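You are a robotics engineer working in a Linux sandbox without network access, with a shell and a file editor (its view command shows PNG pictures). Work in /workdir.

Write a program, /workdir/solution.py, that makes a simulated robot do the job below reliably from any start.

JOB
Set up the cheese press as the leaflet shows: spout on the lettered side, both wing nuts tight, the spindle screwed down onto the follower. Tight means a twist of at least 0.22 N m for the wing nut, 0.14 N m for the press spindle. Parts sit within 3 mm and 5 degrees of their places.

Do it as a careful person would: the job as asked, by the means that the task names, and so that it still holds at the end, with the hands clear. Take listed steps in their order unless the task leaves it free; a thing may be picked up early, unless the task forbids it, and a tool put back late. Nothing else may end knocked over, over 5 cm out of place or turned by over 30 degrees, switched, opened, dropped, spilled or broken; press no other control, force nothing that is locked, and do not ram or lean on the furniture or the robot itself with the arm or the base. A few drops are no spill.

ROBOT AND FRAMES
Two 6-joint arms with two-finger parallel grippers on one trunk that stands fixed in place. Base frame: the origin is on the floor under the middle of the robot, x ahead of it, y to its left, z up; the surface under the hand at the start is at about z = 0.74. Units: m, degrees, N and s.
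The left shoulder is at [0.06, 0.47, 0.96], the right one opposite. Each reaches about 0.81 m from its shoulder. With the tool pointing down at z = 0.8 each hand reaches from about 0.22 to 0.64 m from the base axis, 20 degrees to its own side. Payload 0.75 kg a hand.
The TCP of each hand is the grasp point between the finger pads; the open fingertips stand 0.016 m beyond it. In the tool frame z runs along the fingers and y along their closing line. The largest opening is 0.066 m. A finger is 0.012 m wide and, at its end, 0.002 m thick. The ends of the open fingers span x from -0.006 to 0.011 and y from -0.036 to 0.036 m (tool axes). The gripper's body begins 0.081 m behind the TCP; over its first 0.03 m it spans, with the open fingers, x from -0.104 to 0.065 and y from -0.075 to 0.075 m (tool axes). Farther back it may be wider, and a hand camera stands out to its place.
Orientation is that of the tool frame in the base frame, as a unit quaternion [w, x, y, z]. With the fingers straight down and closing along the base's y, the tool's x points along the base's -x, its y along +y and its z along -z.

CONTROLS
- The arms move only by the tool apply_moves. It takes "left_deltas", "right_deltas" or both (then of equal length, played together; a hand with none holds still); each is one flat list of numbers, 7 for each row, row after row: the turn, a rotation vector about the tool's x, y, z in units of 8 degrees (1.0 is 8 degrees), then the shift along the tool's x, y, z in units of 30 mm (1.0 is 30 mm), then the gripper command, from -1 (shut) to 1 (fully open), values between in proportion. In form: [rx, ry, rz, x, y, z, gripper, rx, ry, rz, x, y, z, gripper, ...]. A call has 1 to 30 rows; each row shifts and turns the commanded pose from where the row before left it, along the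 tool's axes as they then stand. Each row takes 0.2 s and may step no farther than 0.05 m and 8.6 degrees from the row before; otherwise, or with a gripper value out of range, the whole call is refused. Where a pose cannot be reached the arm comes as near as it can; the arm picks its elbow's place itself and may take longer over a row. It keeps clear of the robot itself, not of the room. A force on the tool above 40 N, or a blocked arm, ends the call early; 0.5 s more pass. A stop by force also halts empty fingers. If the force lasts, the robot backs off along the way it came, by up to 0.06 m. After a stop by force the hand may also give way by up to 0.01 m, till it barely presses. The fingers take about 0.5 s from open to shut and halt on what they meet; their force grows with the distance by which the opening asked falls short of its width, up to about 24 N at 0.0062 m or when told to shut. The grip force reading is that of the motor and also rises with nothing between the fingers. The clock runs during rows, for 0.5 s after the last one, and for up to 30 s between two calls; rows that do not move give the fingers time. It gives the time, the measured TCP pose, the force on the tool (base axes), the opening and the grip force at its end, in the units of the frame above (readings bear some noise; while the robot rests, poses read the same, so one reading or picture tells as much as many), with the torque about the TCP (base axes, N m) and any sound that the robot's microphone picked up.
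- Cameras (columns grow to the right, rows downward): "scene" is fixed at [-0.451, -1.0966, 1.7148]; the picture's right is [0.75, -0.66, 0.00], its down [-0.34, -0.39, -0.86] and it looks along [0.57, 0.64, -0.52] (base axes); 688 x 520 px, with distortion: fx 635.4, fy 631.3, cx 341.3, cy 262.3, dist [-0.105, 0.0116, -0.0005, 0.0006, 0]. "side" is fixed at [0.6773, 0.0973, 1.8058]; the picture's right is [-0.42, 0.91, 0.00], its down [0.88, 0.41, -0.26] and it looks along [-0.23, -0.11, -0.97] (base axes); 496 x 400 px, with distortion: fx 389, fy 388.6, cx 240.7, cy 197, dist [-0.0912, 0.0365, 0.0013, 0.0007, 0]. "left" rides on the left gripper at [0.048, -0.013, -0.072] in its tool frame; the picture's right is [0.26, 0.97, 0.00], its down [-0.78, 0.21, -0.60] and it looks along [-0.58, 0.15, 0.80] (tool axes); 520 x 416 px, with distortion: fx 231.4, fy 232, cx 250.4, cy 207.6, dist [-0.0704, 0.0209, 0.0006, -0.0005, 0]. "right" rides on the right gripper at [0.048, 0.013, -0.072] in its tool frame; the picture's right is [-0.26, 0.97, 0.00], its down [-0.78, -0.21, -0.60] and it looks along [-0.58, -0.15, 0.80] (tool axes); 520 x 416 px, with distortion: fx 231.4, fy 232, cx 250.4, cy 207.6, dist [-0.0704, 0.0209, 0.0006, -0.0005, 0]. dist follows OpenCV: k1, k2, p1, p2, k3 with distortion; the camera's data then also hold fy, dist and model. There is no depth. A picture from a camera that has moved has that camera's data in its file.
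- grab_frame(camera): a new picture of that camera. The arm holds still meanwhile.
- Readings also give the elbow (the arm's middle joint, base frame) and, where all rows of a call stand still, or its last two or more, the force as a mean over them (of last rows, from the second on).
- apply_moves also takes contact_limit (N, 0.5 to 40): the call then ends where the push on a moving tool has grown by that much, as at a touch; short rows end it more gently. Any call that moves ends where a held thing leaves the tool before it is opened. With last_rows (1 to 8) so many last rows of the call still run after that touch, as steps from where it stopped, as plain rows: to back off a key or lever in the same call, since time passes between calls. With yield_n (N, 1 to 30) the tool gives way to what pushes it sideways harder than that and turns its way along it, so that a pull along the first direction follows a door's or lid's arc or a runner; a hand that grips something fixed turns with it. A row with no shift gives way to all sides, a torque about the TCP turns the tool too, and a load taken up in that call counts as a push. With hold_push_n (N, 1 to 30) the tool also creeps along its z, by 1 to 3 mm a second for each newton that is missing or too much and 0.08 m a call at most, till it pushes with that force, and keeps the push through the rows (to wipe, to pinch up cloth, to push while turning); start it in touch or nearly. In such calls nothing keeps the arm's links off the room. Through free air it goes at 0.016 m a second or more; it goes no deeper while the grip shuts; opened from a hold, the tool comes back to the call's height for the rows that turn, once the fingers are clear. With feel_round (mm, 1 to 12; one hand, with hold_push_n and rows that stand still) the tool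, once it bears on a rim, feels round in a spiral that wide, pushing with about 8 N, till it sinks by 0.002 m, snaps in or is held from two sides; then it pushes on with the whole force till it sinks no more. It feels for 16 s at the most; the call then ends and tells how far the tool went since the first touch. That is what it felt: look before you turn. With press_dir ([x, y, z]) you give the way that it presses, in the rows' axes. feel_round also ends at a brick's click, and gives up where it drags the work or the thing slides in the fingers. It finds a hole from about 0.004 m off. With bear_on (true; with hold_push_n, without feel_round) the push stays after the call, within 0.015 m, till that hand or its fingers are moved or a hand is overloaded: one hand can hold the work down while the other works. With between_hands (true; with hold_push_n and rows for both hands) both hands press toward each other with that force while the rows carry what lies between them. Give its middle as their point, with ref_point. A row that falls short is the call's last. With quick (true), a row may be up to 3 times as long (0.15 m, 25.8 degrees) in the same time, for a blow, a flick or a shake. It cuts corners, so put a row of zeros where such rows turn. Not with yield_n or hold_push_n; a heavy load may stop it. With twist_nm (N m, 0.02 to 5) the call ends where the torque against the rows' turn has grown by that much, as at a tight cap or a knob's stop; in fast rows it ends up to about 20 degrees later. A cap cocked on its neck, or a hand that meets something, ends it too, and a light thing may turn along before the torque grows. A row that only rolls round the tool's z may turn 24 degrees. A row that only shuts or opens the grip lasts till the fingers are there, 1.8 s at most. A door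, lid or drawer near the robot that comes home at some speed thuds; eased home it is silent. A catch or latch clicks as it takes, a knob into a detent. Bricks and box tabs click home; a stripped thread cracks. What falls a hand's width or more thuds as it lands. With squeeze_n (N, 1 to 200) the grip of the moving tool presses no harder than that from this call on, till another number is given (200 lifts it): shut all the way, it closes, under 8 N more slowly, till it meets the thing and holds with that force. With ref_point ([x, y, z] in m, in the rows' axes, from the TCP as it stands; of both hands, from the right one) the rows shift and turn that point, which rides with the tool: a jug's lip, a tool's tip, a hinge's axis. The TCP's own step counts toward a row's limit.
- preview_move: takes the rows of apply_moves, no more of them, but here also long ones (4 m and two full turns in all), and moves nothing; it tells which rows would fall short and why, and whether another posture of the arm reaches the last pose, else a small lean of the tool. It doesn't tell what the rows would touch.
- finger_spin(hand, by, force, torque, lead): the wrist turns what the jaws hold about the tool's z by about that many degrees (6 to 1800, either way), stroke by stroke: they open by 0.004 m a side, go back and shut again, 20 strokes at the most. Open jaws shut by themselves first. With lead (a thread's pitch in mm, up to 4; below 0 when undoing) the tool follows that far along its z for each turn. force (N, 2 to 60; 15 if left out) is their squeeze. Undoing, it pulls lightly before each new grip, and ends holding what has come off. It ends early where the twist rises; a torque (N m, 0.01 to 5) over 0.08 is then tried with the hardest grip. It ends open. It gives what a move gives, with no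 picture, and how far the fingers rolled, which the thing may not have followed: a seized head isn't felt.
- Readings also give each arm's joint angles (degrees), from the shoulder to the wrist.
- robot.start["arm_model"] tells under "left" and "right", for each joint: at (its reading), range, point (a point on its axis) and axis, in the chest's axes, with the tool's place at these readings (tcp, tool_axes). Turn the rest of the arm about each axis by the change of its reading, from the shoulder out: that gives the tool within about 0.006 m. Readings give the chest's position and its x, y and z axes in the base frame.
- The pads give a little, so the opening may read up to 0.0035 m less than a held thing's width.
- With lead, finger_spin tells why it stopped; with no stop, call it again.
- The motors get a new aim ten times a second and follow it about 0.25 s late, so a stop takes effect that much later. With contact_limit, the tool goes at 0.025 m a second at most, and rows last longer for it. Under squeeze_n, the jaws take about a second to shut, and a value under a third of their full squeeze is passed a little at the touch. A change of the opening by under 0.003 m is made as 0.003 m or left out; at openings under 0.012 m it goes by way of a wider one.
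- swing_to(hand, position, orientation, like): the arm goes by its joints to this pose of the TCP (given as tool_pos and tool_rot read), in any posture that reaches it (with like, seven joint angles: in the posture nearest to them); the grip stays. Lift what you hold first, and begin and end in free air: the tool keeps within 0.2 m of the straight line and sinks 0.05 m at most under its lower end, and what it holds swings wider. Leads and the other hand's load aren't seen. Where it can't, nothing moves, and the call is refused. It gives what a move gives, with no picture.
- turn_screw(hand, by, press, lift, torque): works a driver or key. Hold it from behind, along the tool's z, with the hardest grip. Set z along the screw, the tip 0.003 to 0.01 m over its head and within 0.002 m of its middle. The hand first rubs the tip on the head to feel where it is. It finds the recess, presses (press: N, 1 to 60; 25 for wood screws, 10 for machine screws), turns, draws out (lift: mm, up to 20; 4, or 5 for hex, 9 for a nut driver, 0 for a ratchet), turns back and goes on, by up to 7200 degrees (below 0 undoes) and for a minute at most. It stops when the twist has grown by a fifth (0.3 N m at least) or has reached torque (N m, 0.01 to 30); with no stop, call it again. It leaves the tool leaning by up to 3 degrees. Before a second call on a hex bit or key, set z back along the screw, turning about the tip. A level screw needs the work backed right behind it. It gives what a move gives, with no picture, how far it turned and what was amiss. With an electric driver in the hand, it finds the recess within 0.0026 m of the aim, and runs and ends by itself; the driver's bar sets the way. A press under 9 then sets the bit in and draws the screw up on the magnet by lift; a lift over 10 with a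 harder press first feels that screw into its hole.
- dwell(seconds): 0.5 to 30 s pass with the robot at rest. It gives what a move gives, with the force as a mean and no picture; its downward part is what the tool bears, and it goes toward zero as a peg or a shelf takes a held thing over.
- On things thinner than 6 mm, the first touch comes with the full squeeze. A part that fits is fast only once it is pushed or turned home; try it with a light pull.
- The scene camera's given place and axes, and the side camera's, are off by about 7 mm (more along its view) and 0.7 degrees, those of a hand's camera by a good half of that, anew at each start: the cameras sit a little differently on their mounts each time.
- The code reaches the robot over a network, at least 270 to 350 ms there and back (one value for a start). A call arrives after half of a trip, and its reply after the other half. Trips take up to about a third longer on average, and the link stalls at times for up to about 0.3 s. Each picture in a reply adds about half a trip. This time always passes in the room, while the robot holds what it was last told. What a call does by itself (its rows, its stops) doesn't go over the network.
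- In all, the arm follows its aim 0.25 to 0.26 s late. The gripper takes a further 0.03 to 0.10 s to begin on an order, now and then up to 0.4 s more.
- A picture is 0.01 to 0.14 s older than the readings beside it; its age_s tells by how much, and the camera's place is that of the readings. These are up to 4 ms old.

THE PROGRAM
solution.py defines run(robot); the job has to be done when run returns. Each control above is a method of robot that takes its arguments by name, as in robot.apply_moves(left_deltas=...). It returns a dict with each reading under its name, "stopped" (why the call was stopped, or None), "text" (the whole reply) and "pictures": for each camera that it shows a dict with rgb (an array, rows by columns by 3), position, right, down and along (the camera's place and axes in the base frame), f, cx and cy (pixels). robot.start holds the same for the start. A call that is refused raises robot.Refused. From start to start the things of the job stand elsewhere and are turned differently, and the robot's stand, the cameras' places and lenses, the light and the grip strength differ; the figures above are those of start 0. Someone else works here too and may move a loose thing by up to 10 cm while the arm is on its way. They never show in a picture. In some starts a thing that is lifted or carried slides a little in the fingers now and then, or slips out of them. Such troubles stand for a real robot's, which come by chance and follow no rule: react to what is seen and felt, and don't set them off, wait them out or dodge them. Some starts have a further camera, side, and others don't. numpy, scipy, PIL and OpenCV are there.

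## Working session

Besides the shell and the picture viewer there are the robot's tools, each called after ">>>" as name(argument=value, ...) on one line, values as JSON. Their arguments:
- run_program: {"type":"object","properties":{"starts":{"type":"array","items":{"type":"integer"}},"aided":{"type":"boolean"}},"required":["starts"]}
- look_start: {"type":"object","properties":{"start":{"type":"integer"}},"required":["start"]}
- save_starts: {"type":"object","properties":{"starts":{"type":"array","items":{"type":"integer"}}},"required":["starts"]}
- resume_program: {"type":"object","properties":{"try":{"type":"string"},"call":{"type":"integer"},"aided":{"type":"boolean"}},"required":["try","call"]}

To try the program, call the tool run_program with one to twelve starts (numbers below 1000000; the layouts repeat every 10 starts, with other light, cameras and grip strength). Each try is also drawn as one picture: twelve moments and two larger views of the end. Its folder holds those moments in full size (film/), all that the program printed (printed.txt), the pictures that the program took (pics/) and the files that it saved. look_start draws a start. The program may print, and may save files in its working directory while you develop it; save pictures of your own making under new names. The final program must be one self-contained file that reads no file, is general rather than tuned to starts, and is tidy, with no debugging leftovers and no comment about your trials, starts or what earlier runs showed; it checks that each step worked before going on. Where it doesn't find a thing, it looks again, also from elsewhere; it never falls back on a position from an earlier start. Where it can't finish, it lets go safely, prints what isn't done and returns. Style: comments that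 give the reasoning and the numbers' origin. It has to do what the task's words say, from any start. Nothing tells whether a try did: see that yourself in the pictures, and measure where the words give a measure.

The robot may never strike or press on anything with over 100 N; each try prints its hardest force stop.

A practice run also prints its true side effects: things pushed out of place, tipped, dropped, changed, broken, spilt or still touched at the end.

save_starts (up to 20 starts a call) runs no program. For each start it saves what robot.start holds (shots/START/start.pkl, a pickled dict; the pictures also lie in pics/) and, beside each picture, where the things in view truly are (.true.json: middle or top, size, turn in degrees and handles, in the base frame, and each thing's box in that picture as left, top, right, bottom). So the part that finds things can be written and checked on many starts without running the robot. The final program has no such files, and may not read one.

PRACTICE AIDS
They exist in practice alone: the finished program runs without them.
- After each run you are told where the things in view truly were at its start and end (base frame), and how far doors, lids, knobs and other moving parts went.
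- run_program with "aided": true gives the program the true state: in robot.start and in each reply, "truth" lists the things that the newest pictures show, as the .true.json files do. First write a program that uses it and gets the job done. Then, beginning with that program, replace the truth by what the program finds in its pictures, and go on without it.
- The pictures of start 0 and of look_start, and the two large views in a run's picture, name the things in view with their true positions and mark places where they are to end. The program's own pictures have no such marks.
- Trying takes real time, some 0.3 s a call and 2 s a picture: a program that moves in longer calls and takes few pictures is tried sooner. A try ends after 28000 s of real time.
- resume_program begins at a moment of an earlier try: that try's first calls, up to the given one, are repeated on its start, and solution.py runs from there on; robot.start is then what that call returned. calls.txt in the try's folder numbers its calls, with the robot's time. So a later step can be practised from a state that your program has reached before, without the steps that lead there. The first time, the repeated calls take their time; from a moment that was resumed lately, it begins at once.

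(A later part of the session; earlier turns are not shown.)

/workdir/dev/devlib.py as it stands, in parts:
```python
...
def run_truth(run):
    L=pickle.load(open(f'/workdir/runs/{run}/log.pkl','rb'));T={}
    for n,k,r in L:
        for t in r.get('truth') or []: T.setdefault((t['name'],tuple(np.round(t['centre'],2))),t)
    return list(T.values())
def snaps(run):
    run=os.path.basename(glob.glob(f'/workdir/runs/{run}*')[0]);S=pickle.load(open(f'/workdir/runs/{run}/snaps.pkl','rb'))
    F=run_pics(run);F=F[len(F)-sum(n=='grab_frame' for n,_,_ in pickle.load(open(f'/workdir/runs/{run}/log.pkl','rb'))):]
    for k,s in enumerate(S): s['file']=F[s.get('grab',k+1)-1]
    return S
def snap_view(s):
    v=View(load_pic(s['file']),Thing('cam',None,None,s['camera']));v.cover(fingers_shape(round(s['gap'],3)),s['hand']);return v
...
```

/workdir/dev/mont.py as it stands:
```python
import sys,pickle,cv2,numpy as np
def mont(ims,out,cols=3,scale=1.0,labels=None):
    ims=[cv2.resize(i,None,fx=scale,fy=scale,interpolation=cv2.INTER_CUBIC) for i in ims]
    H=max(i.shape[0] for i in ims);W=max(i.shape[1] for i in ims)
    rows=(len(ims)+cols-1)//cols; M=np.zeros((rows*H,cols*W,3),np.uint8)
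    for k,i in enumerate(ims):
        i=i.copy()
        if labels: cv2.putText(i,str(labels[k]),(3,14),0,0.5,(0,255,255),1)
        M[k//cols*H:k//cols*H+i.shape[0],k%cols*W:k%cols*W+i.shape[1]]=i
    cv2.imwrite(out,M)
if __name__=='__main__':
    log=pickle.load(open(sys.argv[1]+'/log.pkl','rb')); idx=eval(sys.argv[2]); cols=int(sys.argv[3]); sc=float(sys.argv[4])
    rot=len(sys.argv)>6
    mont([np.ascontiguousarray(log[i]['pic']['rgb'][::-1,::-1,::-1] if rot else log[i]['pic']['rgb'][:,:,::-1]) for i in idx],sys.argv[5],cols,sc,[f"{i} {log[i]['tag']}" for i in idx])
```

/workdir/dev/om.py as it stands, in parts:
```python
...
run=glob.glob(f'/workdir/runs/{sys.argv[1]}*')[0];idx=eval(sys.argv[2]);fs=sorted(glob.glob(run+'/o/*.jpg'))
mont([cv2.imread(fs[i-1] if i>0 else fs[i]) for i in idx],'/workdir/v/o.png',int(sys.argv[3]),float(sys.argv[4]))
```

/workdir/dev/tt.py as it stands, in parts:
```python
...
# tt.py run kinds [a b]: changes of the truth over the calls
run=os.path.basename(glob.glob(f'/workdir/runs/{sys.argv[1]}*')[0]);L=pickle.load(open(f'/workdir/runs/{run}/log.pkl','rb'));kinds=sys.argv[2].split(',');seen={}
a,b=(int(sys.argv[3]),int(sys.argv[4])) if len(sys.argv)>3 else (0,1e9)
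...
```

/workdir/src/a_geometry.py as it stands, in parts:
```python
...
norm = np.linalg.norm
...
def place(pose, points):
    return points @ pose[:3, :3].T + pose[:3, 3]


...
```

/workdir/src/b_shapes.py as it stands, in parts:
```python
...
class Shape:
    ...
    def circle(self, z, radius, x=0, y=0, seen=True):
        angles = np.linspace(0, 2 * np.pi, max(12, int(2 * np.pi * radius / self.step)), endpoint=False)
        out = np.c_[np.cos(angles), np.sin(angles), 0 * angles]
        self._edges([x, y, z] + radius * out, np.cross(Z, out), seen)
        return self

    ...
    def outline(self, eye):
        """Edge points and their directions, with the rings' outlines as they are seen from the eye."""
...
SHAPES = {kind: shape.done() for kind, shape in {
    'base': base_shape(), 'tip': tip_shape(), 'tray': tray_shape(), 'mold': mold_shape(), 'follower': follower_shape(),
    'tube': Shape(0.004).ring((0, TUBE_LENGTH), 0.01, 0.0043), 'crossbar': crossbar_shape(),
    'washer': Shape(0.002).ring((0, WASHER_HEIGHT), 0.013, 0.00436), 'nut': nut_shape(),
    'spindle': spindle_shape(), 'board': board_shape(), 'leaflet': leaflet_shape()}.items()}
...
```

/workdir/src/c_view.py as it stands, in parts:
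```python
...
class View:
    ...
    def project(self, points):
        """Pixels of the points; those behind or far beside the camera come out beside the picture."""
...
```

```bash
cd /workdir; awk '/CHECKPOINT washers/{f=1} /CHECKPOINT nut1/{f=0} f' runs/021_start33/dev.txt | grep -v "look \|  press" | cut -c1-230 | sed 's/  */ /g'
```

```text
[634] CHECKPOINT washers call 634
[637] TAKE nut right lean 30 [ 23.1452 54.942 65.2236 -17.4766 32.2697 -142.6216]
[647] took 0.0143 [ 0.8 -0.4 -0.9] [-0.6 -0.4 2.2]
[650] STOPPED apply_moves stopped in row 4 (right hand): the held thing left the tool; the commanded pose is now the measured one
[650] TROUBLE the nut slipped out of the fingers
[658] TAKE nut right lean 40 [-27.0788 26.2099 139.042 132.4807 27.2357 17.4782]
[668] took 0.0444 [-2. -0.1 -0.5] [-0.3 0.1 0.9]
[673] down [-0.1 -0.2 -0.2] [ 0.1 0.3 -0.2] [ 1.3 -0.3 -0.6] TRUE [0.463, -0.553] z0-24 yaw140 tilt1
[678] found 0 [ 0.4615 -0.558 0.7401] TRUE [0.463, -0.553] z0-23 yaw140 tilt0
[678] TAKE nut right lean 0 [-13.2022 31.5816 106.9304 3.5588 40.0618 28.4656]
[690] took 0.0164 [ 1.7 -0.1 -0.4] [ 0.3 2.5 -0.3]
[699] at nut 216.1 [ 1.1 0.4 -0.9] 0.0164 TRUE [0.296, -0.232] z215-240 yaw8 tilt2
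[702] at nut 207.2 [-2.7 -3.1 15.2] 0.0164 TRUE [0.296, -0.233] z205-229 yaw8 tilt2
[702] peck [ 3.3 -1.8 1.5] [ 0.4 -4.1 0.1]
[705] at nut 206.8 [-2.2 -2.4 16.9] 0.0164 TRUE [0.294, -0.232] z204-230 yaw8 tilt3
[705] peck [-0.1 -0.3 1.1] [-0.2 0.4 -0.1]
[709] at nut 198.9 [1.9 2.6 2.1] 0.0164 TRUE [0.295, -0.232] z197-222 yaw8 tilt3
[709] pressed [ 1.1 -0.3 -6.8] [0.1 0.2 0.1]
[713] first -84.42413478948043 [1.8 3.6 0.6] [ 0.03 -0.02 0.02] 0.1975647000667804 TRUE [0.295, -0.232] z196-220 yaw-52 tilt3
[715] first -23.718323069027555 [ 1. 3.3 -0.7] [ 0.1 -0.17 0.06] 0.19902581749283277 TRUE [0.295, -0.232] z195-221 yaw-112 tilt3
[717] first 36.00240784764435 [ 0.7 2.5 -1.9] [ 0.2 -0.17 -0.02] 0.19805654362471692 TRUE [0.295, -0.232] z194-220 yaw-172 tilt3
[719] first 96.0703360972176 [ 2.8 2.5 -0.1] [ 0.16 -0.15 0.01] 0.19803168008137106 TRUE [0.295, -0.232] z195-220 yaw128 tilt4
[723] height 196.9 [-2.4 3.5 -0.2] [2.4 3.9 0.1]
[724] aimed roll 98.0 cmd 97.9 F [1.5 0.5 0.2] T [-0.15 0.07 0. ] gap 0.0581 [ 1.3 0.1 216.5] [ 44.7 -174.3 0.3] TRUE [0.295, -0.232] z191-214 yaw128 tilt0 []
[725] stroke roll 97.4 cmd 97.9 F [ 0.1 1.1 -0.1] T [0.03 0.25 0.04] gap 0.0161 [ -1. 1. 215.8] [ 45.8 -173.7 0. ] TRUE [0.295, -0.232] z190-213 yaw-51 tilt0 []
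[726] stroke roll 97.3 cmd 97.9 F [0.4 2.3 0. ] T [0.02 0.24 0.02] gap 0.0161 [ -0.9 1.1 215.5] [ 46. -173.6 0. ] TRUE [0.295, -0.232] z190-213 yaw129 tilt0 []
[727] stroke roll 97.4 cmd 97.9 F [-0.5 0.1 -1.1] T [0.03 0.25 0.03] gap 0.0161 [ -0.5 0.7 215.1] [ 45.7 -173.7 0. ] TRUE [0.296, -0.232] z189-212 yaw-51 tilt0 []
[728] stroke roll 97.1 cmd 97.9 F [2.4 2.5 0.5] T [-0.09 0.25 0.04] gap 0.0161 [ -0.5 0.6 215. ] [ 46. -173.6 0. ] TRUE [0.296, -0.232] z188-211 yaw130 tilt0 []
[730] height 195.0 [-2.5 3.6 -0.2] [2.8 3.2 0. ]
[731] aimed roll 96.0 cmd 96.1 F [2. 2.8 1.3] T [-0.16 0.11 0.01] gap 0.0581 [ 1.2 -0.8 214.1] [-46.8 173.7 0.2] TRUE [0.296, -0.232] z188-211 yaw130 tilt0 []
[732] stroke roll 95.7 cmd 96.1 F [-0.8 2.6 -0.6] T [-0.07 0.28 0.04] gap 0.0161 [ -1.8 1.7 213.2] [ 48.4 -173.3 -0.1] TRUE [0.296, -0.232] z188-211 yaw-49 tilt0 []
[733] stroke roll 95.3 cmd 96.1 F [ 0.9 2.5 -0.2] T [-0.05 0.29 0. ] gap 0.0161 [ -1.4 1.2 212.7] [ 48.5 -173.1 -0.2] TRUE [0.296, -0.232] z187-210 yaw132 tilt0 []
[734] stroke roll 95.4 cmd 96.1 F [ 0.5 3.7 -1.3] T [-0.08 0.27 0.01] gap 0.0161 [ -1.7 1.5 212.6] [ 48.3 -173.1 -0.3] TRUE [0.296, -0.233] z187-210 yaw-48 tilt0 []
[735] stroke roll 95.4 cmd 96.1 F [ 0.4 2.2 -0.7] T [0.01 0.21 0.03] gap 0.0161 [ -1.2 0.9 212.3] [ 48.3 -173.1 -0.1] TRUE [0.296, -0.233] z186-209 yaw133 tilt0 []
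[737] height 192.6 [-2.7 3.6 -0.2] [2.6 3.2 0. ]
[738] aimed roll 93.0 cmd 93.0 F [-1.7 -0.4 -1. ] T [ 0.14 -0.12 -0.03] gap 0.0581 [ 0.6 -0.7 212.1] [ 50.9 -172.5 -0.4] TRUE [0.296, -0.233] z186-209 yaw132 tilt0 []
[739] stroke roll 92.2 cmd 93.0 F [-0.1 2.7 0.3] T [-0.04 0.13 0.06] gap 0.0161 [ -1.6 0.7 211.6] [ 52.9 -171.8 -0.3] TRUE [0.297, -0.233] z185-208 yaw-46 tilt0 []
[740] stroke roll 92.5 cmd 93.0 F [-2.2 1.2 0.2] T [-0.02 0.29 0.02] gap 0.0161 [ -1.1 0.7 210.8] [ 52.3 -172. -0.3] TRUE [0.297, -0.233] z185-208 yaw135 tilt0 []
[741] stroke roll 92.6 cmd 93.0 F [ 0.5 2. -0.6] T [-0.02 0.29 0. ] gap 0.0161 [ -1.1 0.7 210.3] [ 52.3 -172.1 -0.2] TRUE [0.297, -0.233] z184-207 yaw-45 tilt0 []
[742] STOPPED apply_moves stopped in row 19 (right hand): the torque grew by the amount asked; the commanded pose is now the measured one
[742] stroke roll 91.6 cmd 91.6 F [1.7 1.2 1.9] T [-0.23 0.21 0. ] gap 0.0161 [ -1. 0.7 210. ] [ 53.8 -171.4 -0.2] TRUE [0.297, -0.233] z183-206 yaw137 tilt0 []
[743] relaxed roll 91.6 cmd 91.6 F [1.9 1.6 1.7] T [-0.26 0.19 0. ] gap 0.0161 [ -1. 0.7 210. ] [ 53.8 -171.4 -0.2] TRUE [0.297, -0.233] z183-206 yaw137 tilt0 []
[744] step roll 93.3 cmd 95.6 F [0.7 0.5 0.4] T [-0.04 -0.03 0.3 ] gap 0.0161 [ -0.9 0.8 210. ] [ 51.3 -172.2 -0.1] TRUE [0.297, -0.233] z183-206 yaw136 tilt0 []
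[745] step roll 97.2 cmd 99.6 F [ 0.7 0. -0.4] T [-0.13 0.09 0.3 ] gap 0.0161 [ -0.6 1.3 210.1] [ 45.4 -173.8 -0.2] TRUE [0.297, -0.233] z183-206 yaw136 tilt0 []
[746] step roll 102.1 cmd 103.6 F [2.8 1.6 0. ] T [-0.13 0.09 0.15] gap 0.0161 [ -0.5 1.8 210. ] [ 38.3 -175.5 -0. ] TRUE [0.297, -0.233] z183-206 yaw135 tilt0 []
[747] step roll 106.7 cmd 107.6 F [ 2.2 3. -0.3] T [-0.09 0.07 0.08] gap 0.0157 [ -0.2 2.6 209.8] [ 31.1 -177. -0.5] TRUE [0.297, -0.233] z183-206 yaw135 tilt0 []
[748] step roll 110.4 cmd 111.6 F [3. 5.2 0.3] T [0. 0.13 0.12] gap 0.0154 [ -0. 3.1 209.9] [ 25.4 -178. -0.7] TRUE [0.297, -0.233] z183-206 yaw135 tilt0 []
[749] step roll 113.0 cmd 115.6 F [1.7 3. 0.7] T [ 0.09 -0.02 0.35] gap 0.0154 [ -0. 3. 209.9] [ 21.5 -178.6 -0.6] TRUE [0.297, -0.233] z183-206 yaw134 tilt0 []
[750] step roll 116.5 cmd 119.6 F [2.9 3.2 0.6] T [0.16 0.07 0.41] gap 0.0154 [ 0.2 3. 209.9] [ 16. -179.1 -0.6] TRUE [0.297, -0.233] z183-206 yaw131 tilt0 []
[751] step roll 120.0 cmd 123.6 F [1.9 2.9 0. ] T [0.18 0.06 0.45] gap 0.0154 [ 0.4 2.9 209.9] [ 10.7 -179.6 -0.4] TRUE [0.297, -0.233] z183-206 yaw128 tilt0 []
[752] step roll 123.6 cmd 127.6 F [2.5 3. 0.6] T [0.24 0.09 0.56] gap 0.0154 [ 0.5 2.9 209.9] [ 5.2 -179.8 -0.3] TRUE [0.297, -0.233] z183-206 yaw124 tilt0 []
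[754] open roll 123.1 cmd 123.6 F [-0.9 -0.7 -1.2] T [ 0.1 -0.2 -0.02] gap 0.0581 [ 0.7 2.9 209.9] [ 5.7 -179.7 -0.5] TRUE [0.297, -0.233] z183-206 yaw124 tilt0 []
[757] t 1587.7
```

```bash
cd /workdir; cat > dev/seg.sh <<'E'
#!/bin/sh
# seg.sh run a b [grep -v pattern]
awk -F'[][]' -v a=$2 -v b=$3 '$2+0>=a && $2+0<=b' /workdir/runs/$1*/dev.txt | grep -v "${4:-look \|  press}" | sed 's/  */ /g; s/\[ /[/g; s/ \]/]/g; s/STOPPED apply_moves stopped//; s/; the commanded.*//' | cut -c1-${5:-170}
E
chmod +x dev/seg.sh; dev/seg.sh 021_start33 757 935 "look \|  press\|stroke\|aimed" | head -70
```

```text
[757] t 1587.7
[757] CHECKPOINT nut1 call 757
[759] TAKE nut right lean 5 [36.2984 40.7279 88.0765 -2.0954 46.9762 57.6415]
[770] took 0.0136 [0.6 -0.3 0.4] [0.5 2.9 -2.7]
[774] down [1.9 0.6 -0.5] [-0.1 -0.5 -0.3] [2.2 -1.6 -2.5] TRUE [0.484, -0.556] z-5-24 yaw-80 tilt92
[779] found 90 [0.4955 -0.5588 0.7487] TRUE [0.485, -0.558] z0-17 yaw-79 tilt90
[779] TAKE nut right lean 40 [-23.4938 29.4345 130.5896 127.5922 23.6193 25.5367]
[790] took 0.0441 [-2.4 -1.4 0.6] [0.9 0.3 -1.1]
[795] down [2.7 -1.4 -0.3] [-0.1 -0.6 -0.8] [1. -1.5 -1.9] TRUE [0.525, -0.536] z-1-25 yaw141 tilt4
[800] found 0 [0.5244 -0.5414 0.74] TRUE [0.526, -0.537] z0-23 yaw141 tilt0
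[800] TAKE nut right lean 0 [-9.4754 39.4695 90.8247 3.3387 48.3902 30.7094]
[809] took 0.0161 [1. -0.2 0.2] [-0.2 2.2 0.1]
[817] at nut 217.6 [2.7 4.8 -1.7] 0.0161 TRUE [0.321, -0.046] z216-239 yaw23 tilt1
[820] at nut 207.3 [1.9 3.7 13.9] 0.0161 TRUE [0.32, -0.047] z205-229 yaw23 tilt2
[820] peck [1.4 -1.5 1.9] [0.6 -0.2 -0.1]
[823] at nut 207.5 [1.1 2.8 14.5] 0.0161 TRUE [0.317, -0.046] z205-229 yaw24 tilt2
[823] peck [-0.6 -0.1 2.2] [0.6 -0.4 0.6]
[827] at nut 206.9 [-1.7 -0.9 13.4] 0.0161 TRUE [0.318, -0.045] z205-229 yaw24 tilt2
[827] pressed [-0.8 0.3 1.6] [1.2 -0.3 0.4]
[831] at nut 203.9 [1.8 3.4 13.2] 0.0161 TRUE [0.32, -0.045] z202-226 yaw24 tilt2
[831] peck [1.2 0.3 -1.4] [0.8 0.3 0.4]
[834] at nut 197.2 [0.1 0.9 1.9] 0.0161 TRUE [0.319, -0.045] z197-222 yaw24 tilt2
[834] pressed [-0.6 -0.1 -8.1] [-0.5 3.3 0.5]
[837] first -86.28124193253933 [4.7 7.8 1.9] [-0.04 -0.03 0.04] 0.1948115105628293 TRUE [0.319, -0.045] z195-219 yaw-36 tilt2
[839] first -26.096614792053963 [1.2 2.7 -1.1] [0.1 -0.12 0.] 0.19790673989313068 TRUE [0.32, -0.045] z194-219 yaw-96 tilt3
[841] first 33.70373422040334 [-0.2 0.8 -3.4] [0.24 -0.16 0.] 0.19824147459145547 TRUE [0.319, -0.045] z194-219 yaw-156 tilt2
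[843] first 93.88598056722952 [3. 6.1 -0.1] [0. -0.06 0.02] 0.1979843039254352 TRUE [0.319, -0.045] z194-219 yaw144 tilt2
[847] height 196.7 [-3. 2.3 0.2] [0.5 4.7 0.1]
[859] height 195.1 [-3.3 2.8 0.2] [0.4 4. 0.1]
[868] height 193.3 [-3.6 2.9 0.2] [0.3 3.9 0.]
[880] height 188.2 [-3.8 4.9 0.2] [-0.7 3.5 0.1]
[887]  in row 19 (right hand): the held thing left the tool
[888] relaxed roll 70.4 cmd 70.4 F [0.7 1.1 1.2] T [-0.05 -0.03 -0.02] gap 0.0 [-5.4 2.6 211.8] [-103.9 146.8 0.8] TRUE [0.314, -0.029] z183-206 yaw128 tilt0 []
[889] step roll 73.9 cmd 74.4 F [-1. -0.9 0.7] T [0.14 0.01 0.02] gap 0.0 [-5.5 2.8 211.7] [-99.4 149.8 0.7] TRUE [0.314, -0.029] z183-206 yaw128 tilt0 []
[890] step roll 77.7 cmd 78.4 F [-0.4 -2.9 0.4] T [0.03 -0.14 0.04] gap 0.0 [-5.7 2.7 211.7] [94.2 -153.3 -0.9] TRUE [0.314, -0.029] z183-206 yaw128 tilt0 []
[891] step roll 82.0 cmd 82.4 F [-2.5 -4. 0.4] T [0.13 -0.02 0.03] gap 0.0 [-6.2 2.8 211.7] [88.7 -156.6 -0.4] TRUE [0.314, -0.029] z183-206 yaw128 tilt0 []
[892] step roll 85.8 cmd 86.4 F [-1.8 -4. 2.8] T [0.1 -0.11 0.08] gap 0.0 [-6.3 2.6 211.7] [83.5 -159.4 -0.4] TRUE [0.314, -0.029] z183-206 yaw128 tilt0 []
[893] step roll 89.7 cmd 90.4 F [-2.1 -3.5 2.6] T [0.1 -0.07 0.05] gap 0.0 [-6.5 2.5 211.7] [77.9 -162.1 -0.3] TRUE [0.314, -0.029] z183-206 yaw128 tilt0 []
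[894] step roll 93.7 cmd 94.4 F [-4.9 -6.8 0.1] T [0.06 -0.12 0.05] gap 0.0 [-6.5 2. 211.8] [72. -164.6 -0.1] TRUE [0.314, -0.029] z183-206 yaw128 tilt0 []
[895] step roll 97.7 cmd 98.4 F [-2.1 -3.6 2.4] T [-0.1 0.03 0.1] gap 0.0 [-6.8 1.8 211.9] [66.2 -167. -0.2] TRUE [0.314, -0.029] z183-206 yaw128 tilt0 []
[896] step roll 101.8 cmd 102.4 F [-5.1 -6.7 0.] T [0.04 -0.08 0.03] gap 0.0 [-7.3 1.9 212.] [60.2 -169.1 0.1] TRUE [0.314, -0.029] z183-206 yaw128 tilt0 []
[897] step roll 105.9 cmd 106.4 F [-2.8 -5.9 4.5] T [0.07 0.01 0.09] gap 0.0 [-7.4 1.9 212.] [54.3 -171.1 0.1] TRUE [0.314, -0.029] z183-206 yaw128 tilt0 []
[898] step roll 109.6 cmd 110.4 F [-4.2 -6.4 3.8] T [0.04 0.02 0.1] gap 0.0 [-8.1 1.7 211.8] [48.6 -172.7 0.1] TRUE [0.314, -0.029] z183-206 yaw128 tilt0 []
[899] step roll 113.7 cmd 114.4 F [-2.9 -5.5 4.5] T [0.04 0.02 0.14] gap 0.0 [-8.5 1.7 211.8] [42.6 -174.3 0.3] TRUE [0.314, -0.029] z183-206 yaw128 tilt0 []
[900] step roll 117.5 cmd 118.4 F [-5.1 -7.3 2.5] T [0.06 0.04 0.03] gap 0.0 [-9. 1.5 211.6] [36.7 -175.5 0.3] TRUE [0.314, -0.029] z183-206 yaw128 tilt0 []
[901] step roll 121.8 cmd 122.4 F [-6.4 -9.8 1.1] T [0.08 0.01 0.06] gap 0.0 [-9.7 1.8 211.8] [30.1 -176.6 0.4] TRUE [0.314, -0.029] z183-206 yaw128 tilt0 []
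[902] step roll 125.4 cmd 126.4 F [-4.4 -6.2 3.9] T [-0.22 0.11 0.09] gap 0.0 [-10.2 1.8 211.8] [24.7 -177.5 0.4] TRUE [0.314, -0.029] z183-206 yaw128 tilt0 []
[903] step roll 129.6 cmd 130.4 F [-2.9 -3.6 7.3] T [-0.26 0.17 0.1] gap 0.0 [-10.7 2.4 211.8] [18.4 -178.3 0.7] TRUE [0.314, -0.029] z183-206 yaw128 tilt0 []
[904] step roll 133.6 cmd 134.4 F [-7.4 -9.8 1.4] T [0.04 -0.02 0.08] gap 0.0 [-11.6 2.4 211.6] [12.1 -178.8 0.6] TRUE [0.314, -0.028] z183-206 yaw128 tilt0 []
[905] step roll 138.0 cmd 138.4 F [-3.2 -2.9 6.5] T [-0.15 0.19 0.08] gap 0.0 [-12.1 3.1 211.7] [5.5 -179.2 0.7] TRUE [0.314, -0.028] z183-206 yaw128 tilt0 []
[906] step roll 141.7 cmd 142.4 F [-7.5 -8.1 0.8] T [0.01 -0.01 0.09] gap 0.0 [-12.7 3. 211.7] [-0.2 -179.2 0.8] TRUE [0.314, -0.028] z183-206 yaw127 tilt0 []
[907] step roll 145.8 cmd 146.4 F [-6.8 -8.2 2.9] T [0.08 0.08 0.06] gap 0.0 [-13.3 3.3 211.9] [-6.6 -179.1 0.8] TRUE [0.314, -0.028] z183-206 yaw127 tilt0 []
[908] step roll 149.7 cmd 150.4 F [-5.6 -7.7 4.8] T [-0.02 0.14 0.06] gap 0.0 [-13.8 3.4 211.9] [-12.5 -178.8 1.] TRUE [0.314, -0.028] z183-206 yaw127 tilt0 []
[909] step roll 154.0 cmd 154.4 F [-5. -5.2 5.1] T [-0.04 0.16 0.07] gap 0.0 [-14.5 3.8 211.9] [-19.2 -178.1 0.9] TRUE [0.314, -0.028] z183-206 yaw127 tilt0 []
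[910] step roll 157.9 cmd 158.4 F [-4.4 -3.9 6.7] T [-0.08 0.11 0.05] gap 0.0 [-15. 4.1 211.9] [-25. -177.5 1.] TRUE [0.314, -0.028] z183-206 yaw127 tilt0 []
[912] open roll 158.4 cmd 157.9 F [-6.9 -0.6 3.8] T [-0.16 0.18 -0.12] gap 0.057 [-36.8 11.5 213.2] [-22.5 -176.5 1.6] TRUE [0.322, -0.025] z184-207 yaw126 tilt1 []
[915] t 1936.1
[915] CHECKPOINT nuts call 915
[917] TAKE spindle right lean 15 [3.1314 49.0377 71.5429 4.6984 43.3918 -5.3701]
[926] took 0.0395 [-0.4 0.1 0.5] [0.1 -0.1 0.5]
[934] at spindle 189.9 [1. -0.1 -1.3] 0.0395 TRUE [0.307, -0.138] z189-264 yaw-165 tilt1
```

```bash
cd /workdir; dev/seg.sh 021_start38 671 933 "look \|  press\|stroke\|aimed\|step" | head -70;  dev/seg.sh 021_start32 706 933 
```

```text
[671] at washer 179.8 [0.2 0.6 -0.6] 0.0661 TRUE [0.33, -0.051] z179-184 yaw-100 tilt0
[671] seated washer [0.7 0.1 0.6] [-0.1 -0.3 105.5] TRUE [0.33, -0.051] z179-184 yaw-100 tilt0
[671] t 1325.5
[671] CHECKPOINT washers call 671
[674] TAKE nut right lean 45 [-12.7044 30.9567 130.54 119.3405 33.4171 -153.0616]
[687] took 0.0441 [5.6 1.1 -5.1] [-0.1 -0.6 -0.6]
[691]  in row 11 (right hand): the held thing left the tool
[691] TROUBLE the nut slipped out of the fingers
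[699] TAKE nut right lean 0 [-8.2973 31.9614 106.1069 -1.7362 41.5433 -67.0178]
[709] took 0.0163 [1.2 0. -0.8] [0.3 1.9 1.1]
[717] at nut 215.3 [0.4 -0.7 -0.8] 0.0163 TRUE [0.298, -0.243] z215-238 yaw6 tilt1
[720] at nut 209.0 [0.1 -0.8 11.9] 0.0163 TRUE [0.3, -0.241] z205-229 yaw5 tilt1
[720] peck [3.2 -3. 3.7] [0.5 -1.5 -0.5]
[723] at nut 205.3 [-2.6 -3.5 16.8] 0.0163 TRUE [0.293, -0.238] z205-229 yaw5 tilt0
[723] peck [-6.6 -0.6 -0.] [-0.8 0.2 -0.4]
[726] at nut 207.3 [0. 0.4 12.9] 0.0163 TRUE [0.302, -0.237] z204-229 yaw6 tilt2
[726] peck [4.7 0.8 2.] [-0.8 0.1 0.3]
[729] at nut 208.2 [-1.2 -1.6 15.8] 0.0163 TRUE [0.295, -0.238] z205-229 yaw5 tilt1
[729] peck [-1.3 0.1 2.9] [-0.3 -1.6 -0.6]
[732] at nut 205.2 [-3.4 -2.4 16.9] 0.0163 TRUE [0.296, -0.238] z205-229 yaw5 tilt1
[732] peck [-4.5 0.1 -0.] [-0.9 0.9 -0.1]
[735] at nut 206.9 [-0.5 -0.5 11.7] 0.0163 TRUE [0.304, -0.24] z205-229 yaw6 tilt2
[735] peck [6.4 -2.2 1.6] [-0.3 -0.6 0.]
[738] at nut 205.6 [-0.1 -1. 15.1] 0.0163 TRUE [0.295, -0.237] z205-230 yaw6 tilt2
[738] peck [-4.9 0.6 0.3] [-1.3 1.8 0.9]
[741] at nut 205.1 [-0.9 -1.4 12.2] 0.0163 TRUE [0.302, -0.238] z203-230 yaw6 tilt5
[741] peck [1.2 -0.2 -0.2] [-0.4 5.2 0.]
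[745] at nut 207.0 [3.8 2.9 14.9] 0.0163 TRUE [0.303, -0.238] z201-232 yaw6 tilt9
[745] pressed [4.5 -0.9 1.7] [-1. 4.7 0.2]
[749] at nut 205.3 [-1.8 -0.4 13.1] 0.0163 TRUE [0.301, -0.236] z204-231 yaw6 tilt5
[749] peck [1.3 1.2 0.1] [-1.2 2.2 0.2]
[752] at nut 208.0 [-0.7 -0.7 12.5] 0.0163 TRUE [0.303, -0.237] z205-230 yaw6 tilt3
[752] peck [5. 0.2 2.7] [0.2 -1.6 0.2]
[755] at nut 205.3 [-2.7 -2.4 15.9] 0.0163 TRUE [0.3, -0.237] z204-230 yaw6 tilt4
[755] peck [-0. 0.6 -0.] [-1. 1.2 -0.2]
[758] at nut 206.7 [-2.5 -1.7 9.5] 0.0163 TRUE [0.3, -0.239] z203-229 yaw7 tilt4
[758] peck [2.1 -1.4 1.4] [0.2 0.1 0.5]
[761] at nut 205.7 [-3.9 -2. 13.7] 0.0163 TRUE [0.299, -0.236] z204-230 yaw6 tilt3
[761] peck [0. 1.7 0.4] [-0.4 -0.6 0.]
[764] at nut 200.9 [1. -0.2 2.6] 0.0163 TRUE [0.299, -0.239] z200-226 yaw6 tilt4
[764] peck [-0.1 -1.6 -4.4] [-0.7 -0.1 0.2]
[767] at nut 205.4 [-2.2 0.5 10.8] 0.0163 TRUE [0.301, -0.237] z204-230 yaw7 tilt4
[767] peck [2.1 0.9 0.1] [-0.5 -0.3 0.4]
[770] at nut 204.1 [-2.3 -1. 10.2] 0.0163 TRUE [0.301, -0.239] z202-230 yaw6 tilt6
[770] peck [1.7 -1.6 -1.2] [-0.7 -0. -0.1]
[773] at nut 199.7 [3. 4. 2.9] 0.0163 TRUE [0.3, -0.24] z196-226 yaw7 tilt8
[773] pressed [-0.9 -2.4 -5.6] [-1. 5.4 0.6]
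[777] first -62.70031806595122 [-1.1 -2.4 3.4] [0.06 -0.04 0.1] 0.19855624552027074 TRUE [0.297, -0.24] z196-224 yaw-49 tilt13
[779] first -3.111800547420284 [-2.1 -2.3 2.6] [-0.17 0.06 -0.03] 0.1975785138582904 TRUE [0.297, -0.238] z197-223 yaw-108 tilt12
[781] first 57.265864013000375 [-3.7 0.7 2.] [-0.19 0.1 -0.02] 0.19954712192120094 TRUE [0.298, -0.24] z194-225 yaw-168 tilt9
[783] first 117.28484020214727 [-1. 3. 2.1] [-0.07 0.17 0.01] 0.20141557590979475 TRUE [0.297, -0.24] z195-225 yaw135 tilt13
[787] height 201.1 [-1.7 3.4 0.2] [9.8 -11.6 0.1]
[789]  in row 19 (right hand): the force on the tool passed its limit at 40 N (the readings are from after the stop)
[790] relaxed roll 46.6 cmd 46.6 F [-1.4 -0.9 2.1] T [0.1 0.02 -0.08] gap 0.0027 [-0.3 -0.1 221.2] [119.5 -134.4 0.1] TRUE [0.298, -0.239] z190-213 yaw0 tilt0 []
[814] open roll 133.1 cmd 133.4 F [1.1 1.3 1.1] T [0.09 -0.04 0.] gap 0.0581 [-0.2 -0.3 221.1] [4.7 179.6 -0.5] TRUE [0.298, -0.239] z190-213 yaw-78 tilt0 []
[817] t 1606.9
[817] CHECKPOINT nut1 call 817
[819] TAKE nut right lean 30 [24.9832 36.686 101.0571 -39.2988 54.0641 129.8465]
[829] took 0.0445 [-1.1 -0. -0.4] [0. -0. -0.]
[833] down [1. -1.2 0.] [-0. -0.1 -0.2] [-2. 1. -1.1] TRUE [0.484, -0.52] z-2-28 yaw164 tilt13
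[838] found 0 [0.4816 -0.526 0.7401] TRUE [0.485, -0.524] z0-23 yaw164 tilt0
[838] TAKE nut right lean 0 [-7.0932 34.1762 101.5433 -1.1829 44.0426 12.3932]
[848] took 0.0163 [0.9 0.2 -0.7] [-0.7 1.2 -0.4]
[856] at nut 212.0 [-0.5 -1. -1.1] 0.0163 TRUE [0.328, -0.055] z212-236 yaw20 tilt2
[859] at nut 201.6 [-0.4 0.5 1.9] 0.0163 TRUE [0.33, -0.053] z201-225 yaw20 tilt2
[859] peck [-0.4 -1.3 -4.2] [-0.6 0. 0.]
[862] at nut 201.1 [0.2 1.2 1.2] 0.0163 TRUE [0.33, -0.052] z200-225 yaw20 tilt2
[862] peck [-0.6 -0.7 -4.6] [-0.7 0.3 -0.1]
[865] at nut 196.4 [1.4 1. 2.7] 0.0163 TRUE [0.33, -0.052] z196-220 yaw20 tilt2
[865] pressed [-1.2 -1.3 -9.3] [-0.5 -0.9 -0.8]
[706] at washer 179.7 [-1.7 -3.5 -2.6] 0.0655 TRUE [0.307, -0.027] z180-184 yaw-103 tilt0
[706] seated washer [0.2 0.6 0.7] [-0.1 -0.8 -134.8] TRUE [0.307, -0.027] z180-184 yaw-103 tilt0
[706] t 1390.5
[706] CHECKPOINT washers call 706
[710] TAKE nut right lean 30 [11.6369 26.8746 125.9483 59.8186 38.6447 -128.7122]
[719] took 0.014 [1.3 0.8 -0.8] [1.7 -6.9 0.4]
[724] down [-1.5 0.7 3.1] [-0.2 0.2 0.2] [2.2 0.1 -0.5] TRUE [0.412, -0.564] z-3-21 yaw-97 tilt92
[729] found 90 [0.4287 -0.5626 0.749] TRUE [0.412, -0.563] z0-17 yaw-97 tilt90
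[729] TAKE nut right lean 5 [-19.4826 27.9562 114.7203 12.5271 39.5381 75.0725]
[737]  in row 6 (right hand): the held thing left the tool
[737] TROUBLE the nut slipped out of the fingers
[745] TAKE nut right lean 0 [-16.3897 29.3371 111.4548 5.3019 40.462 83.331]
[755] took 0.0164 [-0. 0.5 1.2] [-0.6 -2.8 1.2]
[756]  in row 9 (right hand): the held thing left the tool
[756] TROUBLE the nut slipped out of the fingers
[762] Traceback (most recent call last):
[762] end 2115 s real 287 cpu
```

```bash
cd /workdir; cat > dev/oc.py <<'E'
# oc.py run a b cols scale [kind size]: overlays of the looks between two calls, cropped round a kind of thing
from devlib import *
run=os.path.basename(glob.glob(f'/workdir/runs/{sys.argv[1]}*')[0]);S=snaps(run)
calls=eval(sys.argv[2]);cols=int(sys.argv[3]);sc=float(sys.argv[4]);kind=sys.argv[5] if len(sys.argv)>5 else None;size=int(sys.argv[6]) if len(sys.argv)>6 else 60
L=pickle.load(open(f'/workdir/runs/{run}/log.pkl','rb'));out=[]
for s in S:
    if s['call'] in calls:
        v=snap_view(s);raw=cv2.imread(s['file'])
        if kind:
            c=[t for t in s['things'] if t[0]==kind];h=[t for t in c if t[2] in('left','right')]
            t=(h or [min(c,key=lambda t:norm(t[1][:3,3]-s['hand'][:3,3]))])[0];uv=v.project(place(t[1],SHAPES[kind].middle)).round().astype(int)
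            x0,y0=np.clip(uv-size,0,v.size-2*size)
        else: x0=y0=0
        im=raw[y0:y0+2*size,x0:x0+2*size] if kind else raw;im=cv2.resize(im,None,fx=sc,fy=sc,interpolation=cv2.INTER_CUBIC)
        B=[(SHAPES[n],P) for n,P,_ in s['things'] if n!='tip']
        for n,P,_ in s['things']:
            if n=='leaflet': continue
            for p in v.outline(SHAPES[n],P,[b for b in B if b[1] is not P and not(n=='tip' and b[0] is SHAPES['base'])])[1]:
                q=((p-[x0,y0]+.5)*sc-.5).round().astype(int);cv2.circle(im,tuple(map(int,q)),1 if sc>1.5 else 0,(0,0,255) if n==kind else (255,255,0) if n=='tip' else (0,255,0),-1)
        cv2.putText(im,f"{s['call']} {s['side'][0]}",(3,14),0,.5,(0,255,255),1);out.append(im)
mont(out,'/workdir/v/o.png',cols,1)
E
python3 dev/oc.py 021_start33 "[691,692,693,694,695,696,698,699,701,702,708,709,723,730]" 4 3 nut 55
```

```text
(no output)
```

View /workdir/v/o.png

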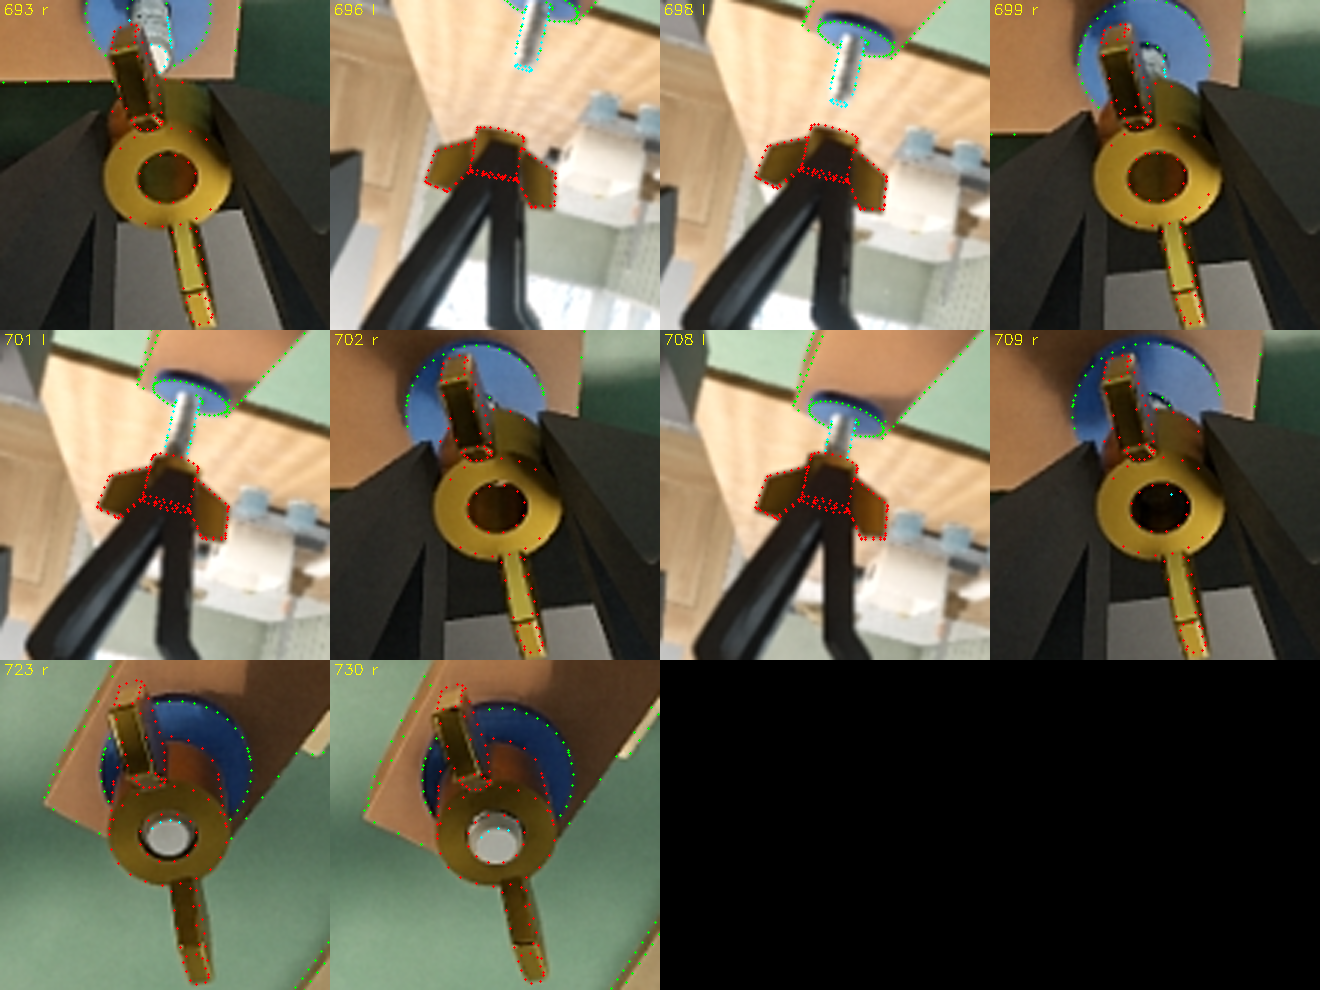

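```bash
cd /workdir; dev/seg.sh 021_start30 504 610 "look \|  press" 130 | head -60
```

```text
[504] plan []
[504] t 1013.0
[504] CHECKPOINT near call 504
[504] TAKE tube right lean 8 [23.6572 46.608 54.9325 5.8167 69.3585 -20.1436]
[514] took 0.0185 [-1.3 -0. -0.8] [-0. -0.9 0.]
[521] at tube 219.8 [-2.1 -3.7 -4.3] 0.0185 TRUE [0.335, -0.048] z218-343 yaw-88 tilt0
[524] at tube 206.9 [5.6 10.3 2.5] 0.0185 TRUE [0.334, -0.047] z205-330 yaw-88 tilt0
[524] peck [-0.4 0.5 1.1] [0.4 -0.3 0.1]
[529] at tube 204.1 [3.4 4.4 7.3] 0.0185 TRUE [0.334, -0.048] z203-327 yaw-87 tilt1
[529] pressed [-0.9 -0.4 -1.8] [0.8 -0.5 0.1]
[533] at tube 207.0 [7.3 9.9 3.2] 0.0185 TRUE [0.336, -0.047] z206-331 yaw-87 tilt1
[533] peck [1. 0. 1.1] [0.3 0.1 -0.]
[538] at tube 206.9 [-1.8 -3. 2.8] 0.0185 TRUE [0.335, -0.049] z205-331 yaw-87 tilt3
[538] pressed [1.3 0.7 1.1] [2.3 -1.4 -1.1]
[542] at tube 207.5 [5.8 9.8 3.6] 0.0185 TRUE [0.335, -0.046] z206-331 yaw-86 tilt0
[542] peck [0.3 1.5 1.6] [0.4 -0.2 -0.]
[547] at tube 206.5 [1.2 1.2 4.4] 0.0185 TRUE [0.334, -0.047] z205-330 yaw-86 tilt2
[547] pressed [-0.3 0.4 0.7] [0.9 -0.5 -0.]
[551] at tube 206.6 [6.8 11.5 3.6] 0.0185 TRUE [0.334, -0.046] z205-330 yaw-85 tilt1
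[551] peck [-0.9 1.2 0.7] [0.4 -0.1 0.2]
[556] at tube 206.3 [3.4 5.6 9.2] 0.0185 TRUE [0.333, -0.047] z205-331 yaw-85 tilt2
[556] pressed [-1.2 0.8 0.5] [0.9 -0.5 0.3]
[560] at tube 206.4 [8.4 10.5 3.7] 0.0185 TRUE [0.334, -0.048] z205-330 yaw-86 tilt1
[560] peck [-0.7 -1.1 0.5] [0.3 -0.1 0.]
[565] at tube 203.9 [-3.2 -3.7 1.4] 0.0185 TRUE [0.334, -0.048] z203-328 yaw-85 tilt1
[565] pressed [-0. -0.1 -1.9] [0.7 -0.4 0.1]
[569] at tube 205.9 [6.9 11.8 3.3] 0.0185 TRUE [0.334, -0.048] z205-329 yaw-85 tilt1
[569] peck [-0.5 -1. 0.] [0.4 -0.2 0.2]
[574] at tube 203.0 [6. 7.6 9.9] 0.0185 TRUE [0.334, -0.048] z202-327 yaw-85 tilt1
[574] pressed [-0.2 -0.4 -2.8] [0.9 -0.5 0.2]
[578] at tube 206.8 [7.7 11.6 2.3] 0.0184 TRUE [0.338, -0.047] z206-330 yaw-85 tilt0
[578] peck [3.7 -0.1 0.9] [0.3 -0.1 0.]
[581] at tube 207.0 [8.6 11.3 4.2] 0.0184 TRUE [0.337, -0.047] z206-330 yaw-85 tilt0
[581] peck [2.6 0. 1.2] [0.2 -0.2 0.3]
[586] at tube 206.6 [0.2 -1. 5.8] 0.0185 TRUE [0.335, -0.049] z205-331 yaw-86 tilt2
[586] pressed [0.6 -1.3 0.8] [0.8 -0.7 -0.2]
[590] at tube 207.3 [7.3 11.3 4.] 0.0185 TRUE [0.337, -0.045] z206-331 yaw-86 tilt1
[590] peck [2. 1.5 1.5] [0.2 -0.2 -0.1]
[595] at tube 207.2 [5.4 6.8 10.1] 0.0185 TRUE [0.336, -0.047] z205-331 yaw-86 tilt3
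[595] pressed [2.8 2.5 1.3] [2.5 -1.8 -0.8]
[599] at tube 207.3 [7.9 11.5 4.2] 0.0184 TRUE [0.335, -0.045] z206-331 yaw-85 tilt0
[599] peck [0.4 2.2 1.4] [0.3 -0.3 0.]
[604] at tube 206.7 [2.8 5.5 6.9] 0.0185 TRUE [0.334, -0.047] z205-331 yaw-85 tilt2
[604] pressed [-0.3 0.8 0.8] [1. -0.8 0.1]
[608] at tube 207.0 [7.3 11.9 4.3] 0.0184 TRUE [0.333, -0.045] z206-331 yaw-85 tilt1
[608] peck [-2.1 1.4 1.2] [0.4 -0.3 0.4]
```

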